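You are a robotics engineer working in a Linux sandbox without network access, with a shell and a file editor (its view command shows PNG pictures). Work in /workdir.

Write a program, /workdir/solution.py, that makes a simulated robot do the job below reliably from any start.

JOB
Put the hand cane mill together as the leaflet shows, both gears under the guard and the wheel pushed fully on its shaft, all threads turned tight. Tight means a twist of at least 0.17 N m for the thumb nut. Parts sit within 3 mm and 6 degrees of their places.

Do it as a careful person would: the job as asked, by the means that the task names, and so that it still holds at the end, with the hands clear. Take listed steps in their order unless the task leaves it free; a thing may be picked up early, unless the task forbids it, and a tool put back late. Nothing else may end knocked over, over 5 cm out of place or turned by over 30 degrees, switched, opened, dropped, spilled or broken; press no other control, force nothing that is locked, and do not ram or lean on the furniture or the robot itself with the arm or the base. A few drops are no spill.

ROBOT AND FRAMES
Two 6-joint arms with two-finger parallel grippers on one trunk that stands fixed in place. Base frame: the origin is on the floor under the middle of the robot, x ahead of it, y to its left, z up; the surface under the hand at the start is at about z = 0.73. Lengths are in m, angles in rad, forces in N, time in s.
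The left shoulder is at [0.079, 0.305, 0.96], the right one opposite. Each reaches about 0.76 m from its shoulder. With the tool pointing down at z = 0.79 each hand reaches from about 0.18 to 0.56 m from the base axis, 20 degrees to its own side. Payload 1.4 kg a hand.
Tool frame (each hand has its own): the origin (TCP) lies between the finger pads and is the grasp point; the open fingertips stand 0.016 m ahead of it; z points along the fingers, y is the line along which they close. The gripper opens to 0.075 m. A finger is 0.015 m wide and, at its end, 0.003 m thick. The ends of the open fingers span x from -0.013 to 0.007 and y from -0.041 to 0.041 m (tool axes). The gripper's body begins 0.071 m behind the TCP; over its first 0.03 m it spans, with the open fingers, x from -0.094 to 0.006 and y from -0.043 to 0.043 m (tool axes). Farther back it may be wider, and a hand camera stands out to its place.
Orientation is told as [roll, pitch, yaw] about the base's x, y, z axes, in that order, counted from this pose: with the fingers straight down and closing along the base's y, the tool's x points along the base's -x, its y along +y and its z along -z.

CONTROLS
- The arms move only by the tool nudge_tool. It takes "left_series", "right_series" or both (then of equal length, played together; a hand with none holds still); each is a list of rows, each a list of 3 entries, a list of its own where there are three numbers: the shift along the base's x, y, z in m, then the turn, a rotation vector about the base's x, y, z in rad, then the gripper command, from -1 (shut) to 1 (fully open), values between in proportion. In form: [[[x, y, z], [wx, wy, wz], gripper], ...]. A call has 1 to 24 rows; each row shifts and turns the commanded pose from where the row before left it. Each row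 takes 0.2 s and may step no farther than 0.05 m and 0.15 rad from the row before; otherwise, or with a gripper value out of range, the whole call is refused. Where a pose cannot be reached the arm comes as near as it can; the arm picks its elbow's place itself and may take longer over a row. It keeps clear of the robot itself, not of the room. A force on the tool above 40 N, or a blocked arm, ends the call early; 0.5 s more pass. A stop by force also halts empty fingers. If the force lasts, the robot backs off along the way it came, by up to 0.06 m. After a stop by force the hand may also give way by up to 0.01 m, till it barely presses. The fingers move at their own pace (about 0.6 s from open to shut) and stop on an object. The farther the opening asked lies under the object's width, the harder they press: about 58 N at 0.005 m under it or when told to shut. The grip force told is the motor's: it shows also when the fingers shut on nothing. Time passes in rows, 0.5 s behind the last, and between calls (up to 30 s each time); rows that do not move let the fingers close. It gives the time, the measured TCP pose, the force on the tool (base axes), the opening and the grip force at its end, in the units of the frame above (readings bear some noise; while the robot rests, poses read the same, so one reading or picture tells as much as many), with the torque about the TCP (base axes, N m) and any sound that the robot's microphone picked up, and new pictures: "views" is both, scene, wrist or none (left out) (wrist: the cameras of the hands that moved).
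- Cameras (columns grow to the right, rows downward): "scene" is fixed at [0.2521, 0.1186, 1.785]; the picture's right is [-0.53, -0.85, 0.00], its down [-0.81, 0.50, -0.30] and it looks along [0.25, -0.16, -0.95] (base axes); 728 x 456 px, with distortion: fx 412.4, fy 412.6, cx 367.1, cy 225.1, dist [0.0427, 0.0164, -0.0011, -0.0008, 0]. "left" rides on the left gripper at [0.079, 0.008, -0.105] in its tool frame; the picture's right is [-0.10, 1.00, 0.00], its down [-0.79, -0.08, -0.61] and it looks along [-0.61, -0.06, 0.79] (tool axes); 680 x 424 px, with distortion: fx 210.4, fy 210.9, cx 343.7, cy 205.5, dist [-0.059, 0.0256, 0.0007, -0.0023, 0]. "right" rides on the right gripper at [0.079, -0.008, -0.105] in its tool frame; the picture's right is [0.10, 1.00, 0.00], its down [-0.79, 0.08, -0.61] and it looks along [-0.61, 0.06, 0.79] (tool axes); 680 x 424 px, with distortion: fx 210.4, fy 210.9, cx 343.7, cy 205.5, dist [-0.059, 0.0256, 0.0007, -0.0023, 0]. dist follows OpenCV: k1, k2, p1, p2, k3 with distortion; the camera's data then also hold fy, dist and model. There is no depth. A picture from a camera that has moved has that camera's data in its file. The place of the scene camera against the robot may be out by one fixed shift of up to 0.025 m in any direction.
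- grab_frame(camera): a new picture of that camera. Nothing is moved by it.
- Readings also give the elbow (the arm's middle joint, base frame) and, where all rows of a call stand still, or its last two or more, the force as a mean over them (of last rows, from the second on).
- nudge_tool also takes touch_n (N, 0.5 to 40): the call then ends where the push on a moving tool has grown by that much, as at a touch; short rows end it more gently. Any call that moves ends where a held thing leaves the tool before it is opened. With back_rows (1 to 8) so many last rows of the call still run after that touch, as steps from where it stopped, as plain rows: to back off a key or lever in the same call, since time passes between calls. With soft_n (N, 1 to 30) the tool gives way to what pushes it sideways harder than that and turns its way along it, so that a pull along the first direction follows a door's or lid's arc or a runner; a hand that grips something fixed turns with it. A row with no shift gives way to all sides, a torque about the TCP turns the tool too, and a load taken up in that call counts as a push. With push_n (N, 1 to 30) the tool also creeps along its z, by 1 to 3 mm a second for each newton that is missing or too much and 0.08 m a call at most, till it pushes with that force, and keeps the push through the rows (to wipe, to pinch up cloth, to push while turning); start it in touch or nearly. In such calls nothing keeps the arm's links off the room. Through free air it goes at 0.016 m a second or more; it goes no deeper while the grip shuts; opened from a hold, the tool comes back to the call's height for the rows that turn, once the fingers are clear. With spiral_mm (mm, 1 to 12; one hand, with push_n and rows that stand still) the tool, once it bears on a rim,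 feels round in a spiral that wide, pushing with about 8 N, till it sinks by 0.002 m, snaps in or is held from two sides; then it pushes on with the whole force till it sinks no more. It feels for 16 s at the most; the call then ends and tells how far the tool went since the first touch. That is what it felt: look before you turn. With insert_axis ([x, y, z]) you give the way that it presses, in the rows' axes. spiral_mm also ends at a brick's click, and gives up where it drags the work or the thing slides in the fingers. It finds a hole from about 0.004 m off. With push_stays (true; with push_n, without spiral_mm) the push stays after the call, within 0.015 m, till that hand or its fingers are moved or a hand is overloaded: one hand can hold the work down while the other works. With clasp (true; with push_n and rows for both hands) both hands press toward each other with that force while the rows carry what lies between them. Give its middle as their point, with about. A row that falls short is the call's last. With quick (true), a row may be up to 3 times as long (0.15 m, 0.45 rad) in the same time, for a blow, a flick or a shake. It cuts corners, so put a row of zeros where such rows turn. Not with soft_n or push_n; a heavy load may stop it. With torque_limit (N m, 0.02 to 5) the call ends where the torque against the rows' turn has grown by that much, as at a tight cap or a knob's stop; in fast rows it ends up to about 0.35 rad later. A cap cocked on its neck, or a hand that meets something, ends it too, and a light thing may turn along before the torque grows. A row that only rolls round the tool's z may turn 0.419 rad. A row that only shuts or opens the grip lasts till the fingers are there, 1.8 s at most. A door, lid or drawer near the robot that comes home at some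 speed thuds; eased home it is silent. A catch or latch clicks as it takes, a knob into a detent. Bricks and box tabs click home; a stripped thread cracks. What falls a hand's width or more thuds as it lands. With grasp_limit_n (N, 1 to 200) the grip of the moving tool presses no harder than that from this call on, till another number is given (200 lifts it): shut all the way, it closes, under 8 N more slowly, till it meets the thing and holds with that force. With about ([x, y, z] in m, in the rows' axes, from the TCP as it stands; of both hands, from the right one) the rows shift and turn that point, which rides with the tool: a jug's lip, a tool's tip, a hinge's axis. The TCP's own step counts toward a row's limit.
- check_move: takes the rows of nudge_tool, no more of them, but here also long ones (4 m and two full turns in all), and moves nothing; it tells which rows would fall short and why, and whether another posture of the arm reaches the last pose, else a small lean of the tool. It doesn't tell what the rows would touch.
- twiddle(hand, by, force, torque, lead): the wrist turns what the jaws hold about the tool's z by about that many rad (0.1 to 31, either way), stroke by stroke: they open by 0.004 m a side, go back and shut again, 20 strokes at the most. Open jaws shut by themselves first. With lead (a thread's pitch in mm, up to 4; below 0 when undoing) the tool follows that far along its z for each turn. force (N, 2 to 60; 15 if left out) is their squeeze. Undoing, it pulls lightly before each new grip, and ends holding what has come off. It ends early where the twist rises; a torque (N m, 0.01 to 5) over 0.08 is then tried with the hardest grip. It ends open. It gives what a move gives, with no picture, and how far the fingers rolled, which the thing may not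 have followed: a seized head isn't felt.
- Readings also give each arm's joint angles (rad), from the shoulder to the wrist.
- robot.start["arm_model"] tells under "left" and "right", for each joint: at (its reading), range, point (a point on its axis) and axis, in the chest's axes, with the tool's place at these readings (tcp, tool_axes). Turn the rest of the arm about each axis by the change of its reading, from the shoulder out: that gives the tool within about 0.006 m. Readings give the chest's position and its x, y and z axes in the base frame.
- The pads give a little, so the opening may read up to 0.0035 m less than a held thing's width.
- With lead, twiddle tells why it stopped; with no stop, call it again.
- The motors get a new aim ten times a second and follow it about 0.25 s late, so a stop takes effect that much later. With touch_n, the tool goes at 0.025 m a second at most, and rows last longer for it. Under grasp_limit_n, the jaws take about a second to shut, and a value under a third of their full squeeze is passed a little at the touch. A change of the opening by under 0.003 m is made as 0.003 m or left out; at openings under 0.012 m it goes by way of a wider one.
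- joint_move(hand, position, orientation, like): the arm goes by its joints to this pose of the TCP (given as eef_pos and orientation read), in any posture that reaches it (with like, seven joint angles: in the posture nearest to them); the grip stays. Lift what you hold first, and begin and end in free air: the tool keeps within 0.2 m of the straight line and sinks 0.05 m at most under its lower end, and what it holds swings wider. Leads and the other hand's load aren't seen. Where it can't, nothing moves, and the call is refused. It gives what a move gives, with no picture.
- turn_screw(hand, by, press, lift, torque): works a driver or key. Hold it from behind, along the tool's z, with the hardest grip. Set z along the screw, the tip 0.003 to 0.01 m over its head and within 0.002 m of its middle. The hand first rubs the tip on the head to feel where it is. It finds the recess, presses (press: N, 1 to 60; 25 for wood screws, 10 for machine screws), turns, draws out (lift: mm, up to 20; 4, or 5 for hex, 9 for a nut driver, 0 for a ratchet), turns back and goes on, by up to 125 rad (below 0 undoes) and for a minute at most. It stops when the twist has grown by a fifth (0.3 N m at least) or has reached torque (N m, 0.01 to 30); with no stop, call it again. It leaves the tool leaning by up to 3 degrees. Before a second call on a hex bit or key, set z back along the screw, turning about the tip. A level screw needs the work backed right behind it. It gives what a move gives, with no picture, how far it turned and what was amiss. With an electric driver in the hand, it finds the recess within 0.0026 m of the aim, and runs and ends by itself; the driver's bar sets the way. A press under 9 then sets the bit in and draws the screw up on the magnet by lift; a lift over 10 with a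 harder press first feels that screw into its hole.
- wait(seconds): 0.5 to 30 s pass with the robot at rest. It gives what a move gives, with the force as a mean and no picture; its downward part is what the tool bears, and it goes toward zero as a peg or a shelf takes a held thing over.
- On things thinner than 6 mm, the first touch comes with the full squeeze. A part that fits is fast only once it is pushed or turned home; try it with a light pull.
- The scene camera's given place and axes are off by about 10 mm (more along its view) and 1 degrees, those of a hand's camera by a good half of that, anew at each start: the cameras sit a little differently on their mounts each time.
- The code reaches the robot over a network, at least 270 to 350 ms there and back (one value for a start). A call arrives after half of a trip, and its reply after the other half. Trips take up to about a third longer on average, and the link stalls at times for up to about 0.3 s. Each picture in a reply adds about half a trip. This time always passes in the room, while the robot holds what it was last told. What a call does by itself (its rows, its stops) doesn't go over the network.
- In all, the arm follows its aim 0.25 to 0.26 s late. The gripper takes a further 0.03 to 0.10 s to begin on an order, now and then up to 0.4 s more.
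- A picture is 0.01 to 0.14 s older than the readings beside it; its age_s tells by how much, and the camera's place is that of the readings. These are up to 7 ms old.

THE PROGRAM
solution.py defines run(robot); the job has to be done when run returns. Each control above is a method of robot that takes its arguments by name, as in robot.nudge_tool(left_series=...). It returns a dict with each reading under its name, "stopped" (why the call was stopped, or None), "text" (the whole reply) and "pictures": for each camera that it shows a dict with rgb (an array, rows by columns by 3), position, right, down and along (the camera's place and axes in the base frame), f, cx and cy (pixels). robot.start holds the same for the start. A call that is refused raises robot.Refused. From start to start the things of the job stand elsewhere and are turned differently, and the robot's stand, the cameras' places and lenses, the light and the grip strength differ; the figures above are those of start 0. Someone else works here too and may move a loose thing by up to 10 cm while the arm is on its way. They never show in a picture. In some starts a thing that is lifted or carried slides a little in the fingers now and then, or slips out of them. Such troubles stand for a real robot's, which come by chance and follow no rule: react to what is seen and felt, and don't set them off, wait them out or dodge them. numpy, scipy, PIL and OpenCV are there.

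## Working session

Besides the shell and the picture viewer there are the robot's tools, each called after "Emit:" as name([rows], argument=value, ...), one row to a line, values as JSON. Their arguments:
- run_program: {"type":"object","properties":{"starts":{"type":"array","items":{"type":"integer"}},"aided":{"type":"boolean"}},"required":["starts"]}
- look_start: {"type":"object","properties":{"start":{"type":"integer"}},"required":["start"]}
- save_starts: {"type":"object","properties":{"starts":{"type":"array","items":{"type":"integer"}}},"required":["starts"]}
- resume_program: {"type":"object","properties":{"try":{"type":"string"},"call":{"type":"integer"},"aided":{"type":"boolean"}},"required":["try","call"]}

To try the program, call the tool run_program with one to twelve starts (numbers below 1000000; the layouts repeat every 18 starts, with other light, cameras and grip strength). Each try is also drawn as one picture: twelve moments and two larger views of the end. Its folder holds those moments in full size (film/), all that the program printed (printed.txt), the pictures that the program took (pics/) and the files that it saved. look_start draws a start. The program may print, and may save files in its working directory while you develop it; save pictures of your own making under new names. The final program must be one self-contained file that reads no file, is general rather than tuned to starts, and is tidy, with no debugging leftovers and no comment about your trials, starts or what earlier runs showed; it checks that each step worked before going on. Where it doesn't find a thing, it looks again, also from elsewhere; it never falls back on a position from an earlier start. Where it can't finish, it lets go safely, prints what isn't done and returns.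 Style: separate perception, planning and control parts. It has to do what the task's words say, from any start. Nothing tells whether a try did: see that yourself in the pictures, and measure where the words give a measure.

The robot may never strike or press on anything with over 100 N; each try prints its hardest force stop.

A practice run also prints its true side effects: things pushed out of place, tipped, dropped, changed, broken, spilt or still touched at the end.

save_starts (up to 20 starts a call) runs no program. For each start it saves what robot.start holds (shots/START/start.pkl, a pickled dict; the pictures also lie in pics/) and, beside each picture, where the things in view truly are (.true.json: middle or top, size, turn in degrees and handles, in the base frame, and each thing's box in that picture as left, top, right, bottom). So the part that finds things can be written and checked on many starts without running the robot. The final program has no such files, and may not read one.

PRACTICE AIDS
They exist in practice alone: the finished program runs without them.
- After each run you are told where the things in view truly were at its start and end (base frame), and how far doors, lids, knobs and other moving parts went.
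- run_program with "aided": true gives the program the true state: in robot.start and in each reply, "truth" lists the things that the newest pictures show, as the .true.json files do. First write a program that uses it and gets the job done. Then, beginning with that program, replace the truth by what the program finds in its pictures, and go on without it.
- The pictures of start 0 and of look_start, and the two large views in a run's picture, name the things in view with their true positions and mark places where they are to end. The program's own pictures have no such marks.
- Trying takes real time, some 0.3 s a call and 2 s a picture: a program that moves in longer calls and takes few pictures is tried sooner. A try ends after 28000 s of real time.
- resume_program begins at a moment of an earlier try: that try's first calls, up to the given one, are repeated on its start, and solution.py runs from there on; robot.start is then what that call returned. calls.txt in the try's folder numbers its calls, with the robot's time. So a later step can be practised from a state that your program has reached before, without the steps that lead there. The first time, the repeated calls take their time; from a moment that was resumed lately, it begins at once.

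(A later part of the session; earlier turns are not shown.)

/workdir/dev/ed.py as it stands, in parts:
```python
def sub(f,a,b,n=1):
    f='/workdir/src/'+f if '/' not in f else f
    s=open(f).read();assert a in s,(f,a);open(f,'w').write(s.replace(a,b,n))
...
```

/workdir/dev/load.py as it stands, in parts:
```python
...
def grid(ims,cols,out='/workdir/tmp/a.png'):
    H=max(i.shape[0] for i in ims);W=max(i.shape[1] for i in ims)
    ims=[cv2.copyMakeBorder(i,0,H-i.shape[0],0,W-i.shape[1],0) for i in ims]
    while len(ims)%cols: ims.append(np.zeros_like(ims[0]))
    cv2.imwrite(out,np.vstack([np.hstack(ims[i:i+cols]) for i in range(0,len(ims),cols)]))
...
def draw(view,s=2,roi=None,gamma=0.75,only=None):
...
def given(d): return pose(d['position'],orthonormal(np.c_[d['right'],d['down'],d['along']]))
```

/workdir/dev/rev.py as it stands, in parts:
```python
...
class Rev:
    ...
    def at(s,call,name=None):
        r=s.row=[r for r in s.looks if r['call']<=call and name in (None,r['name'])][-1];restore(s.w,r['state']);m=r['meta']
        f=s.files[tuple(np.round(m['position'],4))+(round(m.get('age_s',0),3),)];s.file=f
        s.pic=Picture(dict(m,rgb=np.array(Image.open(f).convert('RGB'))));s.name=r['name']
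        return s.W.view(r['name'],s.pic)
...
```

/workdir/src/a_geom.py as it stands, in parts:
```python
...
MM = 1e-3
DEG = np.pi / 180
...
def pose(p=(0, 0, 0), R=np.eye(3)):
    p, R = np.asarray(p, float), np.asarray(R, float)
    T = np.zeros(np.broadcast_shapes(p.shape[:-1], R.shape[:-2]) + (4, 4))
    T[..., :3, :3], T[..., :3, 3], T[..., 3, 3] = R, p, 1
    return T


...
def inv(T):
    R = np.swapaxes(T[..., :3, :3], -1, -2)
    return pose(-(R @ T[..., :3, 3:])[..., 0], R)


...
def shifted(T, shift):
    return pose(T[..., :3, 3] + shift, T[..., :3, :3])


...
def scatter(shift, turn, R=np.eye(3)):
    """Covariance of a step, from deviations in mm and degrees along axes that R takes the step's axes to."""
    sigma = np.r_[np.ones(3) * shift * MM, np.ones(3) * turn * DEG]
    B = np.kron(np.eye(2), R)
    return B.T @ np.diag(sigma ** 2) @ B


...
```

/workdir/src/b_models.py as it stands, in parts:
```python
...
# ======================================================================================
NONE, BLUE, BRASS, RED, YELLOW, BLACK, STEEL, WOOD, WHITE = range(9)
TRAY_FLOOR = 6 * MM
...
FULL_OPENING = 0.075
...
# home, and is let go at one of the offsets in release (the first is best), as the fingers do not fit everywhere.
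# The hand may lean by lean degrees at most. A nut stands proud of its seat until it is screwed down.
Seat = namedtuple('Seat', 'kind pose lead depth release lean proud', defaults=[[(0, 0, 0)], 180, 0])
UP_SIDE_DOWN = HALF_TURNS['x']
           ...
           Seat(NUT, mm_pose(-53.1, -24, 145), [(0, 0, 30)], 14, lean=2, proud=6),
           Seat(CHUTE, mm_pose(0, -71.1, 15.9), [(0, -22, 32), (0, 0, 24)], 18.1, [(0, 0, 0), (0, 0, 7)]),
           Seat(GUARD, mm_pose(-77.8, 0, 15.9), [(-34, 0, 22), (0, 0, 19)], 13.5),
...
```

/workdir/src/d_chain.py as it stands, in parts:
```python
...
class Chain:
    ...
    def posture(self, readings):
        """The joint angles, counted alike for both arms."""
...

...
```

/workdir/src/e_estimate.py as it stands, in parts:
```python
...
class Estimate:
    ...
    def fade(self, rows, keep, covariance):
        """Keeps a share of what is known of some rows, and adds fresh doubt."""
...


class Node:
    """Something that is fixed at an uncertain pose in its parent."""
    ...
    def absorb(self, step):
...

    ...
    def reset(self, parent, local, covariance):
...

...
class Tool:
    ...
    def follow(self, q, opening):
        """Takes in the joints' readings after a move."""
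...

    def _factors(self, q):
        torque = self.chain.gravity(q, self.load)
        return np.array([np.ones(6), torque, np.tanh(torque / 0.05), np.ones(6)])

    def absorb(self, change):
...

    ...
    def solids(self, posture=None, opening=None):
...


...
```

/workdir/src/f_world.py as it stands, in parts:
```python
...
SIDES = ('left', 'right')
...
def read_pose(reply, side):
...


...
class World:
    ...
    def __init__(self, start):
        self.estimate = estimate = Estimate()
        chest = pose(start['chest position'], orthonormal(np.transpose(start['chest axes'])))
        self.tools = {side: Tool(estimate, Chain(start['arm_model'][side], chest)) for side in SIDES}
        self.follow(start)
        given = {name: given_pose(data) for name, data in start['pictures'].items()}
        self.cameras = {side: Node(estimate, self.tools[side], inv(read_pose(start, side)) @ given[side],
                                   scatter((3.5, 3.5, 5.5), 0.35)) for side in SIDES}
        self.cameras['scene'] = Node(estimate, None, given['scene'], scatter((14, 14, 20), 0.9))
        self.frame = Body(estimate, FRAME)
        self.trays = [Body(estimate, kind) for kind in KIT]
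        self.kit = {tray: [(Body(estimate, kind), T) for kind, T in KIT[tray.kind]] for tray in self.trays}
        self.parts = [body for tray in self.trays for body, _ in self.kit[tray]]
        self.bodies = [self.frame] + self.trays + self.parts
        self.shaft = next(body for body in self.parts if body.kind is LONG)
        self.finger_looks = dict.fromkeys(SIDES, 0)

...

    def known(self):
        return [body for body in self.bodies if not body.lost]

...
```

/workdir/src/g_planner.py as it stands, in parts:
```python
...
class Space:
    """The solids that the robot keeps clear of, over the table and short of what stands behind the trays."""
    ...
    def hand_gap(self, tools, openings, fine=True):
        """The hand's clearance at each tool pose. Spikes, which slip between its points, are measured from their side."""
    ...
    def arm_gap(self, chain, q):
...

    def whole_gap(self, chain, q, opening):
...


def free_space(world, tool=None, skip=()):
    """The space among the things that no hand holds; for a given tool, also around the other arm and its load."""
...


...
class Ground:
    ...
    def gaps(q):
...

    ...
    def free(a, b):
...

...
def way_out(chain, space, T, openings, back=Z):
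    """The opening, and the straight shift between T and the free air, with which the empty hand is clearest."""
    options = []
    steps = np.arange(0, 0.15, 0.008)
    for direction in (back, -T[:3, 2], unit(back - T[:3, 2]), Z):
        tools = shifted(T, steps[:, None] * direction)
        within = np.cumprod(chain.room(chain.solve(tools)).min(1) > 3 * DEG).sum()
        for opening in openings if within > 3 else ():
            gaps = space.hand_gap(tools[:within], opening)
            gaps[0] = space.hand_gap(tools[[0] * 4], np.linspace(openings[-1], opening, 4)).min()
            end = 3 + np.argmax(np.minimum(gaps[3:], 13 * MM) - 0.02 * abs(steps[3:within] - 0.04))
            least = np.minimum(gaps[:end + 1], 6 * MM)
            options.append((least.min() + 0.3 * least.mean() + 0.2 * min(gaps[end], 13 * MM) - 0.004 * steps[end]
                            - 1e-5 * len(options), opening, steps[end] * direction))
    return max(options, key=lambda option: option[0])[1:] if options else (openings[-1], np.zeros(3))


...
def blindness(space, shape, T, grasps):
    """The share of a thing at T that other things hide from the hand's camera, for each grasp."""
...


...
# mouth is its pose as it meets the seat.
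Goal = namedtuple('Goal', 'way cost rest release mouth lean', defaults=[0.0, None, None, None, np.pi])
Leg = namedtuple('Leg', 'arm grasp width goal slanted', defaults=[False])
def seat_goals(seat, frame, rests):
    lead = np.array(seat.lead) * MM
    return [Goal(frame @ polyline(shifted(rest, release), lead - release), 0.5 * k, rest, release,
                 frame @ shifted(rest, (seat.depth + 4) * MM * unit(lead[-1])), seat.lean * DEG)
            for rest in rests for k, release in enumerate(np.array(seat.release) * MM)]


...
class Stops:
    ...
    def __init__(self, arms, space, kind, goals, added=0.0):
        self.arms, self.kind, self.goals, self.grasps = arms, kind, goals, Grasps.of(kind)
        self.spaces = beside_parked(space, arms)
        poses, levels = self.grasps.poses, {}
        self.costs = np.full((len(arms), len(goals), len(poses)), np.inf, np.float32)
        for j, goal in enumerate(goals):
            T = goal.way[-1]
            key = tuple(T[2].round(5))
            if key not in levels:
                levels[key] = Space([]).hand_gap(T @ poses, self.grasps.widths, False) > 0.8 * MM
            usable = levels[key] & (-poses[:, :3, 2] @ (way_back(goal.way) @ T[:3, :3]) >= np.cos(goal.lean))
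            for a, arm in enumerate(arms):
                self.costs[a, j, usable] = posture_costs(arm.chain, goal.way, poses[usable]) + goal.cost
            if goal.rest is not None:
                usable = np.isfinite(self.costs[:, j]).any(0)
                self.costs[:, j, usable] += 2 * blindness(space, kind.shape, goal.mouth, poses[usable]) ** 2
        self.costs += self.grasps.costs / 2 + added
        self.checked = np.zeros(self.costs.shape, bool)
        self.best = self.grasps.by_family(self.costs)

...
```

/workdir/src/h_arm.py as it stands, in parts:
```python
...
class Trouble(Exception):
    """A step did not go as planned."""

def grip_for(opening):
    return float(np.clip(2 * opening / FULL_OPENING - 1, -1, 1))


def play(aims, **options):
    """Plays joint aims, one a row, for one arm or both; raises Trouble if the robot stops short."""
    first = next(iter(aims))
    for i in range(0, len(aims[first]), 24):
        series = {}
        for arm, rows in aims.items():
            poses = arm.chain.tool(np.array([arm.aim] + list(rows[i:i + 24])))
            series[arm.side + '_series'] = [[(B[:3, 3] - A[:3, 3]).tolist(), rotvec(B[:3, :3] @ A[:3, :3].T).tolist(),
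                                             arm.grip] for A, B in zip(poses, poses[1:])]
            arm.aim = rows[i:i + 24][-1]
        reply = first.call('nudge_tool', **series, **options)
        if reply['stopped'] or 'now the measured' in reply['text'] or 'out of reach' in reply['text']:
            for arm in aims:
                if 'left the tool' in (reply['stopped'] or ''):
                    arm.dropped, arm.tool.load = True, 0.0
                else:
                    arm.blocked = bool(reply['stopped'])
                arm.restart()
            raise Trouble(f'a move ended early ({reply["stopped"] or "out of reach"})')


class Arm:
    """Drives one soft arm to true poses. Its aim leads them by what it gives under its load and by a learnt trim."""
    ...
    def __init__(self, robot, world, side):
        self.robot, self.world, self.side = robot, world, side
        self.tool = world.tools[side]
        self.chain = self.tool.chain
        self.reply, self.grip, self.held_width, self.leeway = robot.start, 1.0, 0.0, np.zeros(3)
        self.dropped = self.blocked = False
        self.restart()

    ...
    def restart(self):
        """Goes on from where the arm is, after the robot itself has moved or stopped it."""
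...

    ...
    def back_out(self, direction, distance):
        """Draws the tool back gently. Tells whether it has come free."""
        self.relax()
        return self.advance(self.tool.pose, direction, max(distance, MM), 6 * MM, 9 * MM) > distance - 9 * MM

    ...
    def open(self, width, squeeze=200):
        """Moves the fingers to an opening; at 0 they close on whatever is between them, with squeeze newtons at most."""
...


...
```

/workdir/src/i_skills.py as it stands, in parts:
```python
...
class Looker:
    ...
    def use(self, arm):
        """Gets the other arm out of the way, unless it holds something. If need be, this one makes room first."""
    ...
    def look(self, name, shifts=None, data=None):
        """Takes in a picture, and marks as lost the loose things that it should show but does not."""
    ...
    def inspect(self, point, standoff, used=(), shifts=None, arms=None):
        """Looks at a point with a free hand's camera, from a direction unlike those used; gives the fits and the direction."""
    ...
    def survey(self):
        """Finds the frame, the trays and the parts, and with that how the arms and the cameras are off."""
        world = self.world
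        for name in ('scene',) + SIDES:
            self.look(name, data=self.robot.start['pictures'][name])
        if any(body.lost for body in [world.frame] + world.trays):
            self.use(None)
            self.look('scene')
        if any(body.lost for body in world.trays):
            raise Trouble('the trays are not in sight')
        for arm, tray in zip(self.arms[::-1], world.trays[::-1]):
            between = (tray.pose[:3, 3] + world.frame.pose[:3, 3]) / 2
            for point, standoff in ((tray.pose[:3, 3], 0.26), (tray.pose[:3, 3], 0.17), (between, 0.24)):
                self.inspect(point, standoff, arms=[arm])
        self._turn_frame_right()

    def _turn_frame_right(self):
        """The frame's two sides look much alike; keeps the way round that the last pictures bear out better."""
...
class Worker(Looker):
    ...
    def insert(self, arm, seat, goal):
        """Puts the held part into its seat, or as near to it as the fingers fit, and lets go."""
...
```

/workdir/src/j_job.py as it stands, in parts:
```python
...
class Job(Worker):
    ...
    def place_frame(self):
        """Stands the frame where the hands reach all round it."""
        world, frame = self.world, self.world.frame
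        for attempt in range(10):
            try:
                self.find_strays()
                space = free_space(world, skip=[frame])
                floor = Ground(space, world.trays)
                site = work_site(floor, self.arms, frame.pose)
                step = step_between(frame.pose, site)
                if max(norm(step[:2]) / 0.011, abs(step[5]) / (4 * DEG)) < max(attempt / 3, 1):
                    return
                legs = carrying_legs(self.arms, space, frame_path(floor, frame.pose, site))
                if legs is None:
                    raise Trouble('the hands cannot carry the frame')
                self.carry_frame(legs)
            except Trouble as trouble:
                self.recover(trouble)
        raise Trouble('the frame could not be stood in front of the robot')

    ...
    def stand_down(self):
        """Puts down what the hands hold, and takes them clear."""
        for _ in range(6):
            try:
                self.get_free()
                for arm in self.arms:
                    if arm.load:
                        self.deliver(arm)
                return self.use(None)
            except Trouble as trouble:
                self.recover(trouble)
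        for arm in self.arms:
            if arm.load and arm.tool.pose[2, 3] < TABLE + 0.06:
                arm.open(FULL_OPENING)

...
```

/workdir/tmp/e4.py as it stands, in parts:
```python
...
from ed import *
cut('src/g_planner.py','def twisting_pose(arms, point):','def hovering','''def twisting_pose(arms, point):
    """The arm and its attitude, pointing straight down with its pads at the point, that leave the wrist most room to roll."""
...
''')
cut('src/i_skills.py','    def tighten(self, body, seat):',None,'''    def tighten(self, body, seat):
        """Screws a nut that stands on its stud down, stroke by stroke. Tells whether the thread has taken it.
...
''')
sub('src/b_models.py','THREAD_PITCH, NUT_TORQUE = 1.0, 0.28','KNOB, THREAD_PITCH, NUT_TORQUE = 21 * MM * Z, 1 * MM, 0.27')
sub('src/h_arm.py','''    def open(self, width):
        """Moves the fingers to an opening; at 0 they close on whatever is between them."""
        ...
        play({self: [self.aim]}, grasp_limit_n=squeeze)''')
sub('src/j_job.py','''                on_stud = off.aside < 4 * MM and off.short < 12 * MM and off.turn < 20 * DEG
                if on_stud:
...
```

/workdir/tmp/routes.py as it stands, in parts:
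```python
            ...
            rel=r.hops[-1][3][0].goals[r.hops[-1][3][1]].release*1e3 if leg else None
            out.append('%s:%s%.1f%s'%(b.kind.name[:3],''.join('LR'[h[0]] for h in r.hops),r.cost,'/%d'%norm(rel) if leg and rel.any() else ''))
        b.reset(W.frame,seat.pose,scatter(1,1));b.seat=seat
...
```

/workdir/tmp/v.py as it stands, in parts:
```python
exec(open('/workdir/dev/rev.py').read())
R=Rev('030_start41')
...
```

```bash
cd /workdir; cat > tmp/e.py <<'E'
import sys;sys.path.insert(0,'/workdir/dev');from ed import *
sub('i_skills','''        for name in ('scene',) + SIDES:
            self.look(name, data=self.robot.start['pictures'][name])
        if any(body.lost for body in [world.frame] + world.trays):
            self.use(None)
            self.look('scene')
        if any(body.lost for body in world.trays):
            raise Trouble('the trays are not in sight')
        for arm, tray in zip(self.arms[::-1], world.trays[::-1]):
            between = (tray.pose[:3, 3] + world.frame.pose[:3, 3]) / 2
            for point, standoff in ((tray.pose[:3, 3], 0.26), (tray.pose[:3, 3], 0.17), (between, 0.24)):
                self.inspect(point, standoff, arms=[arm])
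        self._turn_frame_right()
''','''        self.look('scene', data=self.robot.start['pictures']['scene'])
        for _ in range(3):
            if any(body.lost for body in [world.frame] + world.trays):
                self.use(None)
                self.look('scene')
        if any(body.lost for body in [world.frame] + world.trays):
            raise Trouble('the frame and the trays are not all in sight')
        for arm, tray in zip(self.arms[::-1], world.trays[::-1]):
            self._calibrate(arm, tray)
        self._turn_frame_right()

    def _calibrate(self, arm, tray):
        """Looks at the arm's tray from several places, till three pictures in a row bear the estimate out."""
        middle, good = tray.pose[:3, 3], 0
        for point, standoff in 3 * ((middle, 0.26), (middle, 0.17), ((middle + self.world.frame.pose[:3, 3]) / 2, 0.24)):
            fits = [found for found in self.inspect(point, standoff, arms=[arm])[0].values() if found.count >= 20]
            good = good + 1 if sum(map(credible, fits)) >= max(len(fits) / 2, 3) else 0
            if good == 3:
                return
            if not good:
                self.world.forget(arm.side)
        raise Trouble(f'the {arm.side} camera does not make out the things on the table')
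''')
sub('f_world','''        self.cameras = {side: Node(estimate, self.tools[side], inv(read_pose(start, side)) @ given[side],
                                   scatter((3.5, 3.5, 5.5), 0.35)) for side in SIDES}
''','''        self.mounts = {side: (inv(read_pose(start, side)) @ given[side], scatter((3.5, 3.5, 5.5), 0.35)) for side in SIDES}
        self.cameras = {side: Node(estimate, self.tools[side], *self.mounts[side]) for side in SIDES}
''')
sub('f_world','''    def known(self):
''','''    def forget(self, side):
        """Drops what has been learnt about how one arm and its camera are off."""
        self.tools[side].forget()
        self.cameras[side].reset(self.tools[side], *self.mounts[side])
        self.finger_looks[side] = 0

    def known(self):
''')
sub('e_estimate','''    def _factors(self, q):
''','''    def forget(self):
        self.estimate.fade(self.rows, 0.0, np.diag(self.DEVIATIONS.ravel() ** 2))
        self.absorb(-self.errors)

    def _factors(self, q):
''')
sub('b_models','''# The hand may lean by lean degrees at most. A nut stands proud of its seat until it is screwed down.
Seat = namedtuple('Seat', 'kind pose lead depth release lean proud', defaults=[[(0, 0, 0)], 180, 0])''','''# The hand may lean by lean degrees at most, and a grasp wider than span lets the part rock too much to be aimed well.
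# A nut stands proud of its seat until it is screwed down.
Seat = namedtuple('Seat', 'kind pose lead depth release lean span proud', defaults=[[(0, 0, 0)], 180, 75, 0])''')
sub('b_models','''18.1, [(0, 0, 0), (0, 0, 7)]),''','''18.1, [(0, 0, 0), (0, 0, 7)], span=12),''')
sub('b_models','NONE, BLUE, BRASS, RED, YELLOW, BLACK, STEEL, WOOD, WHITE = range(9)','BLUE, BRASS, RED, YELLOW, BLACK, STEEL, WOOD, WHITE = range(1, 9)')
sub('g_planner',"""'way cost rest release mouth lean', defaults=[0.0, None, None, None, np.pi])""","""'way cost rest release mouth lean span', defaults=[0.0, None, None, None, np.pi, FULL_OPENING])""")
sub('g_planner',"seat.lean * DEG)\n","seat.lean * DEG, seat.span * MM)\n")
sub('g_planner',"""                self.costs[:, j, usable] += 2 * blindness(space, kind.shape, goal.mouth, poses[usable]) ** 2
""","""                self.costs[:, j, usable] += (2 * blindness(space, kind.shape, goal.mouth, poses[usable]) ** 2
                                             + 6 * (self.grasps.widths[usable] > goal.span))
""")
sub('g_planner',"""            gaps[0] = space.hand_gap(tools[[0] * 4], np.linspace(openings[-1], opening, 4)).min()
""","""            gaps[0] = space.hand_gap(tools[[0] * 4], np.linspace(openings[-1], opening, 4)).min()
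            gaps[1:4] = space.hand_gap(shifted(T, np.arange(2, 25, 2)[:, None] * MM * direction), opening).reshape(3, 4).min(1)
""")
sub('h_arm','''        """Draws the tool back gently. Tells whether it has come free."""
''','''        """Draws the tool back gently. Tells whether it has come free."""
        self.trim = np.zeros(6)
''')
E
cat dev/ed.py; python tmp/e.py; grep -n "NONE" src/*.py; grep -n "paint" src/a_geom.py src/c_vision.py | head -30
```

```text
def sub(f,a,b,n=1):
    f='/workdir/src/'+f if '/' not in f else f
    s=open(f).read();assert a in s,(f,a);open(f,'w').write(s.replace(a,b,n))
def cut(f,a,b,new):
    f='/workdir/src/'+f if '/' not in f else f
    s=open(f).read();i=s.index(a);j=s.index(b,i) if b else len(s);open(f,'w').write(s[:i]+new+s[j:])
def add(f,new): open('/workdir/src/'+f,'a').write(new)
src/b_models.py:6:NONE, BLUE, BRASS, RED, YELLOW, BLACK, STEEL, WOOD, WHITE = range(9)
src/a_geom.py:181:def painted(paint, solids):
src/a_geom.py:182:    return [(solid, paint) for solid in solids]
src/a_geom.py:186:    """A union of painted convex solids less some cut-outs."""
src/a_geom.py:190:        self.paints = np.array([paint for _, paint in solids])
src/a_geom.py:225:        paints = self.paints[np.where(whole, solid, 0).astype(int)]
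src/a_geom.py:226:        return Edges(points[keep], along[keep], np.stack([na, nb], axis=1)[keep], smooth[keep], paints[keep])
src/a_geom.py:230:        """Points well inside the solids, with their paints."""
src/a_geom.py:231:        rows = [np.c_[c + 0.65 * (v - c), np.full(len(v), paint)]
src/a_geom.py:232:                for v, c, paint in zip(self.corners, (v.mean(0) for v in self.corners), self.paints)]
src/a_geom.py:280:        """Distance along each unit ray to the first solid (inf for none), and that solid's paint."""
src/a_geom.py:281:        reach, paint = np.full(len(rays), np.inf), np.zeros(len(rays), int)
src/a_geom.py:294:            reach[i[hit]], paint[i[hit]] = enter[hit], self.paints[j[hit]]
src/a_geom.py:295:        return reach, paint
src/a_geom.py:298:Edges = namedtuple('Edges', 'points along normals smooth paints')
src/c_vision.py:10:    """A picture with its lens, its colour gradients and each paint's likelihood for every pixel."""
src/c_vision.py:23:        self.paints = self._paint_likelihoods(image * np.float32(balance))
src/c_vision.py:26:    def _paint_likelihoods(image):
src/c_vision.py:73:    """Distance and paint of what each camera ray meets; solids lists (shape, pose in the camera's frame)."""
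src/c_vision.py:74:    reach, paint = np.full(len(rays), np.inf), np.zeros(len(rays), int)
src/c_vision.py:77:        paint, reach = np.where(r < reach, p, paint), np.minimum(r, reach)
src/c_vision.py:78:    return reach, paint
src/c_vision.py:98:        self.count, self.own = len(index), edges.paints[index]
src/c_vision.py:121:        """Looks along each point's normal for edges that have the right paints on their two sides."""
src/c_vision.py:135:        for paint in set(self.own) & set(picture.paints):
src/c_vision.py:136:            rows = self.own == paint
src/c_vision.py:137:            likely = picture.sample(picture.paints[paint], line[rows])Traceback (most recent call last):
  File "/workdir/tmp/e.py", line 2, in <module>
    sub('i_skills','''        for name in ('scene',) + SIDES:
    ~~~^^^^^^^^^^^^^^^^^^^^^^^^^^^^^^^^^^^^^^^^^^^^^^^^^^^^^^
                self.look(name, data=self.robot.start['pictures'][name])
                ^^^^^^^^^^^^^^^^^^^^^^^^^^^^^^^^^^^^^^^^^^^^^^^^^^^^^^^^
    ...<31 lines>...
            raise Trouble(f'the {arm.side} camera does not make out the things on the table')
            ^^^^^^^^^^^^^^^^^^^^^^^^^^^^^^^^^^^^^^^^^^^^^^^^^^^^^^^^^^^^^^^^^^^^^^^^^^^^^^^^^
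    ''')
    ^^^^
  File "/workdir/dev/ed.py", line 3, in sub
    s=open(f).read();assert a in s,(f,a);open(f,'w').write(s.replace(a,b,n))
      ~~~~^^^
FileNotFoundError: [Errno 2] No such file or directory: '/workdir/src/i_skills'
```

```bash
cd /workdir; sed -i -E "s/sub\('([a-j]_[a-z]+)',/sub('\1.py',/" tmp/e.py; cat >> tmp/e.py <<'E'
sub('h_arm.py','''def grip_for(''','''class Halt(Exception):
    """It is not safe to go on."""


def grip_for(''')
sub('h_arm.py','''                    arm.blocked = bool(reply['stopped'])
                arm.restart()
''','''                    arm.blocked = bool(reply['stopped'])
                    arm.knocks += arm.blocked
                arm.restart()
            if first.blocked and first.knocks == 6:
                raise Halt(f'the {first.side} arm keeps running into things')
''')
sub('h_arm.py','''        self.dropped = self.blocked = False
''','''        self.dropped, self.blocked, self.knocks = False, False, 0
''')
sub('j_job.py','''    except Trouble as trouble:
        print(f'Giving up''','''    except (Trouble, Halt) as trouble:
        print(f'Giving up''')
sub('j_job.py','''                return self.use(None)
            except Trouble as trouble:''','''                return self.use(None)
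            except (Trouble, Halt) as trouble:''')
E
python tmp/e.py; cat dev/full.py; sed -i "s/out.append('%s:%s%.1f%s'%(b.kind.name\[:3\],/out.append('%s:%s%.1f%s'%(b.kind.name[:3]+('w%.0f'%(1e3*r.last.grasps.widths[r.last.member(r.hops[-1][0],r.hops[-1][3][1],r.hops[-1][1])]) if leg else ''),/" tmp/routes.py; (python tmp/routes.py 10 -41 "[12]" 0 1 2 3 4 5 6 7 8 > tmp/r1.txt &); python tmp/routes.py 10 -41 "[12]" 9 10 11 12 13 14 15 16 17; sleep 5; cat tmp/r1.txt
```

```text
RESUME=None
def run(robot):
    w=begin(robot,Job,RESUME)
    try:
        if not RESUME: w.survey();checkpoint(w,'survey');w.place_frame()
        for k,seat in enumerate(LEAFLET):
            if not any(b.seat is seat for b in w.world.parts): checkpoint(w,k);w.install(seat)
        w.review()
    except Exception as e: say(traceback.format_exc());print('failed',repr(e));checkpoint(w,'fail')
    try: w.stand_down();w.look('scene');checkpoint(w,'end')
    except Exception as e: say(traceback.format_exc());print('failed',repr(e))
    finally: print('undone',w.undone());end()
10 -41 9 [345.  90.] room24 feew2:LL10.4 t14
10 -41 10 [345.  90.] room36 feew2:LRL12.2 t18
10 -41 11 [345.  90.] room36 feew2:LRL10.5 t7
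10 -41 12 [345.  90.] room36 feew2:LR8.6/7 t2
10 -41 13 [345.  90.] room36 feew2:LRL11.0 t11
10 -41 14 [345.  90.] room30 feew2:LRL10.7 t6
10 -41 15 [345.  90.] room36 fee:inf t0
10 -41 16 [345.  90.] room14 feew2:L3.1/7 t0
10 -41 17 [345.  90.] room36 fee:inf t1
10 -41 0 [345. -45.] room36 fee:inf t0
10 -41 1 [345.  90.] room21 feew2:L2.5/7 t0
10 -41 2 [345. -45.] room36 feew2:L4.3/7 t0
10 -41 3 [345. -45.] room28 feew2:LL9.8 t3
10 -41 4 [345. 105.] room14 feew2:LLR13.2/7 t23
10 -41 5 [345.  90.] room24 feew2:LL10.3 t7
10 -41 6 [345. -45.] room36 fee:inf t0
10 -41 7 [345.  90.] room24 feew2:LL9.4 t2
10 -41 8 [345. -45.] room36 feew2:LL8.6 t2
```

```bash
cd /workdir; f(){ sed -n "$2" runs/$1/log.txt | grep -v MOVED | sed -E 's/(lef|rig)[0-9]:[0-9\/]+ //g; s/ +/ /g; s/\[ /[/g; s/ (hal|dou|sho|lon|top|thu|han|gea)[0-9]+:[0-9\/]+L?//g; s/ tz .*//' | cut -c1-135; }; for r in 030_start50 030_start51; do grep -n TROUBLE runs/$r/log.txt | cut -c1-110; done; n=$(grep -n 'TROUBLE push' runs/030_start50/log.txt | head -1| cut -d: -f1); f 030_start50 "$((n-28)),$((n+22))p"
```

```text
334:228     TROUBLE push the hand meets something beside the juice pan
335:228    TROUBLE finish the hand meets something beside the juice pan
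944:646     TROUBLE pick a move ended early (stopped in row 6 (right hand): the held thing left the tool; the 
945:646    TROUBLE fetch a move ended early (stopped in row 6 (right hand): the held thing left the tool; the 
89:40     TROUBLE close_on the right arm has not got where it was sent
95:44    TROUBLE carry_frame the right arm has not got where it was sent
360:235     TROUBLE push the hand meets something beside the juice pan
361:235    TROUBLE finish the hand meets something beside the juice pan
810:544     TROUBLE insert a move ended early (stopped in row 4 (right hand): the held thing left the tool; th
811:544    TROUBLE deliver a move ended early (stopped in row 4 (right hand): the held thing left the tool; th
202 > l 3 p [388.3 137.8 770.9] lag [0.5 -0.4 1.9] [-0.2 -0.1 0.4] F [1.9 1.2 -0.7] w 40.3
203 look left fra0:72/233 *jui8:74/456
204 > l 2 p [387. 135.5 770.7] lag [0.1 -0. 2.1] [-0.2 -0. 0.3] F [2.6 -0.5 0.1] w 40.3
205 look left fra0:69/249 *jui8:75/450
206 > l 2 p [386.6 134.7 771.4] lag [-0.2 0. 1.4] [-0.3 -0. 0.3] F [1.2 -0.2 -0.5] w 40.3
207 look left fra0:66/260 *jui8:70/445
208 > l 7 p [394.5 145.2 810.1] lag [2.1 0.8 -0.1] [0.1 -0.2 -0.3] F [0.5 -0.5 -1.5] w 40.3
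208 examine juice_pan8 juice pan
209 look left fra0:67/320 *jui8:72/356
209 inspect [345.5 90. 758.2] 0.08 
210 > l 15 p [278.4 425.5 967.2] lag [0.1 -0.3 0.4] [0.1 0.3 -0.1] F [2.9 0.9 0.1] w 40.3
211 > r 1 p [287.2 -432.4 965. ] lag [-0. 1. 0.3] [0.3 -0.2 -0.5] F [-0.3 0.7 -1. ] w 74.9
213 > r 28 p [312.6 62.1 861.1] lag [0.6 0.8 0.9] [0.1 -0.2 0.2] F [-1.5 -2.3 -0.3] w 74.9
214 look right fra0:67/370 fee10:63/81 *jui8:70/229
214 OFF [-0.8 -0.5 2.3] 4.5
214 push juice_pan8 0.001529 [-0.8 -49.5 30.9] [0. 1000. 0.] [1000. 0. 0.] 
216 > r 28 p [286.8 -432.1 963.9] lag [0.7 0.5 1.4] [0.2 -0.4 -0.6] F [0.5 1. -0.8] w 74.9
217 > l 1 p [277.9 425.3 967.2] lag [0.5 -0.2 0.4] [0.1 0.3 -0.1] F [1.1 0.7 -0.6] w 40.3
219 > l 38 p [302.1 43.9 815.9] lag [2.4 -0.3 -1.7] [0.1 -0.6 0.4] F [-0.1 0. 0.5] w 40.3
220 > l 5 p [301.5 43.8 815.2] lag [3.1 -0.2 -1. ] [0.1 -0.6 0.4] F [-0.5 0.9 0.9] w 40.3
221 > l 5 p [304.3 43.2 814.8] lag [0.2 0.3 -0.5] [-0.1 0.2 -0. ] F [-0.6 0.6 0.9] w 40.3
222 look left fra0:70/330 jui8:78/376
223 > l 5 p [306.3 43.6 791.1] lag [-1.9 -0.1 -0.5] [-0.2 0.3 -0. ] F [-1.2 1.4 0.9] w 40.3
224 look left fra0:67/269 jui8:77/470
225 > l 3 p [307.2 44.4 777.9] lag [-2.8 -0.9 -3.2] [-0.4 0.8 -0.1] F [-1.1 0.2 4.9] w 40.3
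226 > l 5 p [307.1 44.3 777.9] lag [-2.7 -0.8 -3.2] [-0.5 0.8 0.1] F [-1.7 0.3 4.9] w 40.3
227 > l 5 p [307. 44.4 777.4] lag [-2.6 -1.1 -2.7] [-0.8 1. 0. ] F [-1.5 -0.5 6.8] w 40.3
228 > l 5 p [306.8 45.1 777. ] lag [-2.5 -1.4 -2.3] [-0.2 0.9 0.1] F [-1.4 -3.7 10.8] w 40.3
228 TROUBLE push the hand meets something beside the juice pan
228 TROUBLE finish the hand meets something beside the juice pan
228 recover 
228 get_free
229 > l 2 p [306.8 45.2 777.4] lag [-0.3 0.4 -0.2] [0.4 0.4 0. ] F [-1.9 -5.2 10.5] w 40.3
230 > l 3 p [306.7 45.1 779.3] lag [-0.2 0.7 3.9] [0.5 -0.4 0.1] F [0.6 -2. 0.5] w 40.3
231 > l 3 p [304.6 45.5 782.7] lag [2. 0.3 6.2] [0.7 -1.1 -0.1] F [0.7 -0.5 -1.3] w 40.3
232 > l 3 p [304.3 45.6 788.5] lag [2.2 0.3 6.3] [0.7 -1.1 0. ] F [0.7 0.3 -2.1] w 40.3
233 > l 3 p [304.6 44.6 794.2] lag [2. 1.3 6.4] [0.9 -1.1 -0.1] F [1.4 -2.4 -1.7] w 40.3
234 > l 3 p [304.8 44.7 799.8] lag [1.8 1.1 6.6] [0.8 -1.2 0. ] F [0.2 -0.6 -1.9] w 40.3
235 > l 3 p [305.1 44.4 806.1] lag [1.5 1.4 6.1] [0.8 -1.2 -0.1] F [0.5 -1. -1.6] w 40.3
236 look left *fra0:69/306 jui8:78/425
236 finish juice_pan8 juice pan
236 examine juice_pan8 juice pan
237 look left fra0:68/303 *jui8:77/429
237 inspect [345.5 90.3 757.4] 0.08 
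238 > l 1 p [304. 43.6 805.4] lag [2.8 2.3 6. ] [0.8 -1.1 0.1] F [0. -0.5 -1.7] w 74.9
240 > l 42 p [381.7 157.3 840.5] lag [2.7 0.2 -2.5] [0.6 -0.3 -0.5] F [-2.6 -1. 1.2] w 74.9
241 look left fra0:71/425 *jui8:66/135
241 OFF [-1. 0.1 1.2] 2.8
241 = True
241 TRUTH jui[-1 2 26]t0 F[0.346, 0.089]-41.0
241 CHECKPOINT 1 call 241 t 454 cpu 64
```

```bash
cd /workdir; sed -n 478,625p src/g_planner.py
```

```text
        legs += [(cost, Leg(arm, poses[k], width, None, True))
                 for cost, k, width in zip(costs[left] + clearance_cost(gaps), left, widths) if cost < np.inf and width < 0.066]
    return min(legs, key=lambda leg: leg[0])[1] if legs else None


def work_site(floor, arms, frame):
    """A place near the robot's middle where the hands reach all seats of the frame, the farther thumb nut too."""
    sites = np.array([flat_pose(SITE_X, y, TABLE, SITE_YAW) for y in np.arange(-0.045, 0.2, 0.005)])
    studs = apply(sites, [seat.pose[:3, 3] for seat in LEAFLET if seat.kind is NUT])
    reach = np.min([norm((studs - arm.chain.mount[:3, 3])[..., :2]) for arm in arms], axis=0).max(1)
    room, y = np.minimum(floor.room(apply(sites, FRAME.shape.skin(10))).min(1), 0.012), sites[:, 1, 3]
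    return sites[np.argmax(room - 0.3 * np.maximum(reach - 0.41, 0) - 0.04 * abs(y) - 0.01 * abs(y - frame[1, 3]))]


def frame_path(floor, start, goal):
    """Poses by which the frame can go over the bare table from start to goal, as short and as clear as can be."""
    outline = thinned(FRAME.shape.skin(8) * (1, 1, 0), 0.008)
    outline = outline[(abs(outline[:, :2]) > FRAME.shape.high[:2] - 4 * MM).any(1)]
    first = np.r_[start[:2, 3], heading(start)]
    last = np.r_[goal[:2, 3], first[2] + wrap(heading(goal) - first[2])]
    shares = np.linspace(0, 1, 14)[1:, None]
    vias, spread = np.array([first + (last - first) * k / 4 for k in (1, 2, 3)]), np.array([0.07, 0.06, 0.6])
    for _ in range(12):
        tries = vias + RANDOM.standard_normal((200, 3, 3)) * spread * np.linspace(0, 1, 200)[:, None, None]
        corners = np.concatenate([np.tile(first, (200, 1, 1)), tries, np.tile(last, (200, 1, 1))], axis=1)
        ways = (corners[:, :-1, None] + np.diff(corners, axis=1)[:, :, None] * shares).reshape(200, -1, 3)
        poses = pose(np.dstack([ways[..., :2], np.full(ways.shape[:2], TABLE)]), turns(Z, ways[..., 2]))
        lengths = norm(np.diff(ways, axis=1, prepend=corners[:, :1]) * (1, 1, 0.1))
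        crowding = np.maximum(0.022 - floor.room(apply(poses, outline)).min(-1), 0) / 0.02
        turning = abs(np.diff(ways[..., 2], prepend=first[2])) * ramp(abs(ways[..., 0] - 0.39), 0.03, 0.2)
        best = np.argmin((lengths * (1 + 12 * crowding ** 2 + 3 * lengths) + 0.15 * turning).sum(1))
        vias, spread = tries[best], 0.75 * spread
    return np.concatenate([start[None], poses[best]])


def carrying_legs(arms, space, path):
    """For each arm a grasp on a post, such that together they carry the frame as far along the path as they can."""
    grasps = Grasps.of(FRAME)
    usable = np.flatnonzero((grasps.poses[:, 2, 2] < -0.3)
                            & (Space([(FRAME.shape, SAME)], floor=-1).hand_gap(grasps.poses, grasps.widths + 0.014) > 4 * MM))
    poses, widths = grasps.poses[usable], grasps.widths[usable] + 0.02
    strains = []
    for arm in arms:
        q = arm.chain.solve(path[:, None] @ poses)
        strain = np.maximum(arm.chain.strain(q), arm.chain.strain(arm.chain.solve(shifted(path[:, None] @ poses, 0.035 * Z))))
        strain[1:][~(abs(np.diff(q, axis=0)).max(-1) < 0.5)] = np.inf
        strains.append(np.maximum.accumulate(strain))
    counts = np.minimum((strains[0] < 1.3).sum(0)[:, None], (strains[1] < 1.3).sum(0))
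    done = np.r_[0, np.cumsum([norm(step_between(A, B) * (1, 1, 0, 0, 0, 0.15)) for A, B in zip(path, path[1:])])]
    left, right = np.indices(counts.shape)
    middles = (poses[left, :2, 3] + poses[right, :2, 3]) / 2
    costs = (20 * norm(middles) + strains[0][counts - 1, left] + strains[1][counts - 1, right]
             + 2 * (poses[left, 2, 2] + poses[right, 2, 2]) + 0.15 * RANDOM.random(counts.shape))
    costs[abs(middles[..., 0]) > 0.02] = np.inf
    unfinished = np.r_[[np.inf] * 4, 30 * (done[-1] - done[3:-1]) + 2, 0]
    hopes, apart, best = costs + unfinished[counts], {}, (np.inf, None)
    for i, j in zip(*np.unravel_index(np.argsort(hopes, axis=None), hopes.shape)):
        if hopes[i, j] >= best[0] - 1:
            break
        if i not in apart:
            hand = Space(hand_solids(poses[i], widths[i], FINGER_HULLS) + [(CAMERA_STALK, poses[i])], floor=-1)
            apart[i] = np.isfinite(hopes[i])
            apart[i][apart[i]] = hand.hand_gap(poses[apart[i]], widths[apart[i]], False) > 0.016
        count = _clear_together(arms, space, path[:counts[i, j]], poses[[i, j]], widths[[i, j]]) if apart[i][j] else 0
        if costs[i, j] + unfinished[count] < best[0]:
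            best = costs[i, j] + unfinished[count], [Leg(arm, poses[g], grasps.widths[usable[g]], Goal(path[:count]))
                                                     for arm, g in zip(arms, (i, j))]
    return best[1]


def _clear_together(arms, space, way, grasps, openings):
    """For how many poses of the way the arms keep clear of the room and, truly and by their readings, of each other."""
    count = 0
    for k in np.linspace(0, len(way) - 1, len(way) // 6 + 2).astype(int):
        true = [arm.chain.solve(way[k] @ grasp) for arm, grasp in zip(arms, grasps)]
        read = [arm.tool.reading_for(q) for arm, q in zip(arms, true)]
        for postures, margin in ((read, 0.018), (true, 0.013)):
            for this, other in ((0, 1), (1, 0)):
                room = Space(arms[other].tool.solids(postures[other], openings[other]))
                if room.whole_gap(arms[this].chain, postures[this], openings[this]) < margin:
                    return count
        if min(space.whole_gap(arm.chain, q, opening) for arm, q, opening in zip(arms, true, openings)) < 0.015:
            return count
        count = k + 1
    return count


def pushing_pose(arms, space, shape, target, point, direction, across, openings, distance):
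    """The arm, its hand's pose and its opening that end a push at a point of a thing that has then come to target.

    The fingertips stand side by side along across. The first of the openings is liked best.
    """
    ahead = np.c_[np.cross(across, direction), across, direction]
    tilted = turns(across, np.arange(-75, 76, 5) * DEG) @ ahead
    R = np.concatenate([tilted, tilted @ HALF_TURNS['z']])
    tools = pose(point - R @ FINGERTIP, R)
    costs = np.array([np.maximum(*(arm.chain.strain(arm.chain.solve(shifted(tools, -d * direction))) for d in (0, distance)))
                      + 0.1 * np.nan_to_num(norm(arm.chain.solve(tools) - arm.tool.q)) for arm in arms])
    costs += 2 * (1 - R[:, :, 2] @ unit(direction - Z)) + 0.15 * RANDOM.random(costs.shape)
    costs = costs + 0.4 * np.arange(len(openings))[:, None, None]
    thing, backs, best = Space([(shape, target)], floor=-np.inf), np.arange(0, 14, 0.5) * MM, (np.inf, None, None, None)
    for o, a, k in zip(*np.unravel_index(np.argsort(costs, axis=None), costs.shape)):
        if costs[o, a, k] >= best[0]:
            break
        clear = thing.hand_gap(shifted(tools[k], -backs[:, None] * direction), openings[o]) > 0
        T = shifted(tools[k], -backs[clear.argmax()] * direction)
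        gap = space.hand_gap(line(T, -distance * direction, 0.008), openings[o]).min()
        if clear.any() and costs[o, a, k] + clearance_cost(gap - MM) < best[0]:
            best = costs[o, a, k] + clearance_cost(gap - MM), arms[a], T, openings[o]
    return best[1:]


def reachable_goal(arm, space, kind, goals, grasp, width):
    """A good one of the goals for a thing that is already in the hand, or None."""
    costs = np.array([goal.cost + 0.2 * RANDOM.random() + posture_costs(arm.chain, goal.way, grasp[None])[0] for goal in goals])
    free = [(np.inf, -1, None)]
    for j in np.argsort(costs):
        if costs[j] >= min(free)[0] or len(free) > 16:
            break
        goal = goals[j]
        if -(goal.way[-1] @ grasp)[:3, 2] @ way_back(goal.way) > np.cos(min(goal.lean + 3 * DEG, np.pi)):
            gap = way_gaps(arm.chain, space, kind, goal.way, grasp[None], np.array([width]))[0]
            if gap > 0:
                free.append((costs[j] + clearance_cost(gap + 0.8 * MM), j, goal))
    return min(free)[2]


def twisting_pose(arms, point):
    """The arm and its attitude, pointing straight down with its pads at the point, that leave the wrist most room to roll."""
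    tools = pose(point + PAD, turns(Z, np.arange(0, 360, 5) * DEG) @ TOOL_DOWN)
    postures = [arm.chain.solve(tools) for arm in arms]
    costs = np.array([4 * ramp(arm.chain.room(q).min(1), 25 * DEG, 0) ** 2 + 3 * abs(q[:, 5]) + 0.2 * norm(q - arm.tool.q)
                      for arm, q in zip(arms, postures)])
    a, k = np.unravel_index(np.nanargmin(costs), costs.shape)
    return arms[a], tools[k, :3, :3]


def hovering(chain, T):
    """A pose over one that points down. It leans outward, as the wrist may not bend any further."""
    outward = unit((T - chain.mount)[:3, 3] * (1, 1, 0))
    return pose(T[:3, 3] + 26 * MM * Z, turns(np.cross(outward, Z), 9 * DEG) @ T[:3, :3])
```

```bash
cd /workdir; f(){ sed -n "$2" runs/$1/log.txt | grep -v MOVED | sed -E 's/(lef|rig)[0-9]:[0-9\/]+ //g; s/ +/ /g; s/\[ /[/g; s/ (hal|dou|sho|lon|top|thu|han|gea|jui|fee)[0-9]+:[0-9\/]+L?//g; s/ tz .*//' | cut -c1-155; }; f 030_start51 "62,104p"
```

```text
23 > l 10 p [647.1 186.2 863. ] lag [-0.4 -3.6 -0.1] [-0.4 0.2 -0. ] F [-4.1 0.2 -0.8] w 75.0
24 look left fra0:67/310
24 search feed_chute10 [720.6 155.7 741.6] 0.12
24 -> fit 0.69/138[722.5 156.1 738.8] fit 0.63/140[720. 155.5 740.7] fit 0.53/135[731.5 140.1 740.7]
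24 adopt feed_chute10 fit 0.69/138
24 inspect [722.5 156.1 738.8] 0.0917 
25 > l 22 p [663. 178.4 805.7] lag [-0.3 -0.5 -0.9] [0.3 -0. -0.3] F [-3.4 0.5 0.5] w 75.0
26 look left fra0:71/302
26 search feed_chute10 [720.6 155.3 741.3] 0.025
26 -> fit 0.66/171[718.8 156.2 742.3] fit 0.64/171[719.5 155.9 742. ] fit 0.61/180[715.2 158. 743.8]
26 adopt feed_chute10 fit 0.66/171
26 carry_frame 
27 > l 22 p [258.8 433.8 970.5] lag [0.2 0.7 1.8] [0.1 0.2 0.2] F [1. -0.4 -0.6] w 75.0
27 close_on frame0 left w16 g[-53.1 21.3 117.2] z[0 50 -87] to [362.5 89.6 730. ]
28 > l 1 p [258.4 433.9 970.6] lag [0.6 0.6 1.6] [0.1 0.1 0.2] F [0.2 -0.2 -1.2] w 37.0
29 > l 24 p [571.6 94.9 896. ] lag [0.8 -0.8 -1. ] [-0.2 -0.1 -0.2] F [-0.3 -0.1 0.3] w 37.0
30 look left *fra0:69/407
31 > l 5 p [572.7 94.3 893.4] lag [-0.1 -0.4 1.6] [-0.2 0. -0.2] F [-3.5 0.4 -1.1] w 37.0
32 > l 5 p [572.8 93.8 872.4] lag [-0.3 0.1 -1.8] [-0.2 0. -0.2] F [-4. 0.2 -0.9] w 37.0
33 look left *fra0:69/390
34 > l 5 p [572. 93.7 850.5] lag [0.5 0.2 -1.5] [-0.1 0.2 -0.2] F [0.3 0.4 1.3] w 37.0
35 look left *fra0:70/378
36 > l 5 p [572.4 94. 847.2] lag [0.1 0. -0.2] [0.1 0.2 0.1] F [-0.2 0.7 0.7] w 37.0
37 > l 1 p [572.2 93.7 846.5] lag [0.3 0.3 0.7] [-0.1 0.2 -0.1] F [-1.7 0.5 1. ] w 16.0
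37 close_on frame0 right w18 g[57.1 -24.3 116.5] z[-67 0 -74] to [362.5 89.6 730. ]
38 > r 1 p [272.6 -430.9 967.5] lag [0.4 -0.7 -1. ] [0.3 0. -0.1] F [-0.2 -0.6 0.1] w 38.9
40 > r 26 p [459.5 52.3 897.1] lag [-4.7 22.3 -2.6] [5.3 1.5 2.8] F [-5.2 -11.1 8.8] w 39.8
40 TROUBLE close_on the right arm has not got where it was sent
41 > l 1 p [572.8 94.7 846.4] lag [-0.3 -0.7 0.8] [0.1 0.1 -0.1] F [-3.3 0.4 0. ] w 23.0
41 withdraw left
42 > l 1 p [572.7 93.8 846.3] lag [-0.2 0.2 0.9] [0.1 0.1 -0. ] F [-4.7 1.5 -0.4] w 37.0
43 > l 8 p [572.8 94.3 890.5] lag [0.1 0.4 3.8] [0. -0.3 0.1] F [2.3 -1.6 -0.3] w 37.0
44 look left *fra0:67/404
44 TROUBLE carry_frame the right arm has not got where it was sent
44 recover 
44 get_free
45 > r 6 p [460. 51.8 898.4] lag [-0.4 0.4 -1.3] [0.5 0.3 0.3] F [0.1 -0.4 0.8] w 38.9
46 > r 3 p [460.8 53.6 903.9] lag [-0.8 -1.8 0.3] [-0.2 0.1 -0.1] F [-0.3 -1.2 -0.9] w 38.9
47 > r 3 p [461.1 53.1 909.3] lag [-1.1 -1.2 0.8] [-0.2 0.1 -0.1] F [-1.4 -0.5 -1.5] w 38.9
48 > r 3 p [460.5 53.2 914.3] lag [-0.5 -1.3 1.6] [-0.1 0. -0.1] F [-0.1 -0.2 -1.7] w 38.9
49 > r 3 p [460.9 53.2 920.2] lag [-0.9 -1.4 1.5] [-0.2 0.1 -0. ] F [0.1 -0.8 -1.4] w 38.9
50 > r 3 p [461.7 53.4 926.4] lag [-1.7 -1.5 1.2] [-0.2 0.1 -0. ] F [1.1 -1.4 -0.8] w 38.9
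51 > r 3 p [460.9 53. 931.2] lag [-0.9 -1.1 2.2] [-0.1 0. -0. ] F [0.7 0.9 -1.8] w 38.9
```

```bash
cd /workdir; cat > tmp/v.py <<'E'
exec(open('/workdir/dev/rev.py').read())
R=Rev('030_start51')
v=R.at(35);W=R.W
for m in R.moves:
    if 35<m['call']<=40: W.follow(m['reply']);print(m['call'],m['reply']['stopped'],m['reply'].get('text','')[:100])
l,r=W.tools['left'],W.tools['right']
print(l.pose[:3,3],r.pose[:3,3],l.q,r.q)
for nm,a,b in (('l',l,r),('r',r,l)):
    for i,(sh,T) in enumerate(a.solids()):
        S=Space([(sh,T)],floor=-1)
        print(nm,i,'hand %.1f'%(1e3*S.hand_gap(b.pose[None],b.opening)[0]),'arm %.1f'%(1e3*S.arm_gap(b.chain,b.posture[None])[0]))
print('room',free_space(W).whole_gap(r.chain,r.posture,r.opening))
ims=[draw(R.at(44),1.3),draw(R.at(52),1.3)];print(R.row['call'])
grid(ims,2)
E
python tmp/v.py; grep -E "^(38|39|40|41)\b" runs/030_start51/calls.txt | cut -c1-200;  ls runs/030_start51/film
```

```text
36 None 
37 None 
38 None 
39 None 
40 None 
[0.57 0.09 0.85] [0.46 0.05 0.9 ] [ 0.32  1.04  0.83  0.9   1.24 -0.66] [-0.78  0.62  1.45  0.39  1.35 -0.13]
l 0 hand 24.0 arm 24.0
l 1 hand 24.0 arm 24.0
l 2 hand 24.0 arm 24.0
l 3 hand 24.0 arm 24.0
l 4 hand 24.0 arm 24.0
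l 5 hand 24.0 arm 3.9
l 6 hand 24.0 arm 24.0
r 0 hand 24.0 arm 24.0
r 1 hand 24.0 arm 24.0
r 2 hand 24.0 arm 24.0
r 3 hand 24.0 arm 24.0
r 4 hand 24.0 arm 24.0
r 5 hand 24.0 arm 24.0
r 6 hand 24.0 arm 16.1
room 0.0010222457349300385
52
38 100.6 s nudge_tool
39 106.3 s nudge_tool
40 107.5 s nudge_tool
41 109.0 s nudge_tool
00_0s.png
01_51s.png
02_147s.png
03_243s.png
04_480s.png
05_731s.png
06_1000s.png
07_1235s.png
08_1689s.png
09_2080s.png
10_2694s.png
11_2811s.png
```

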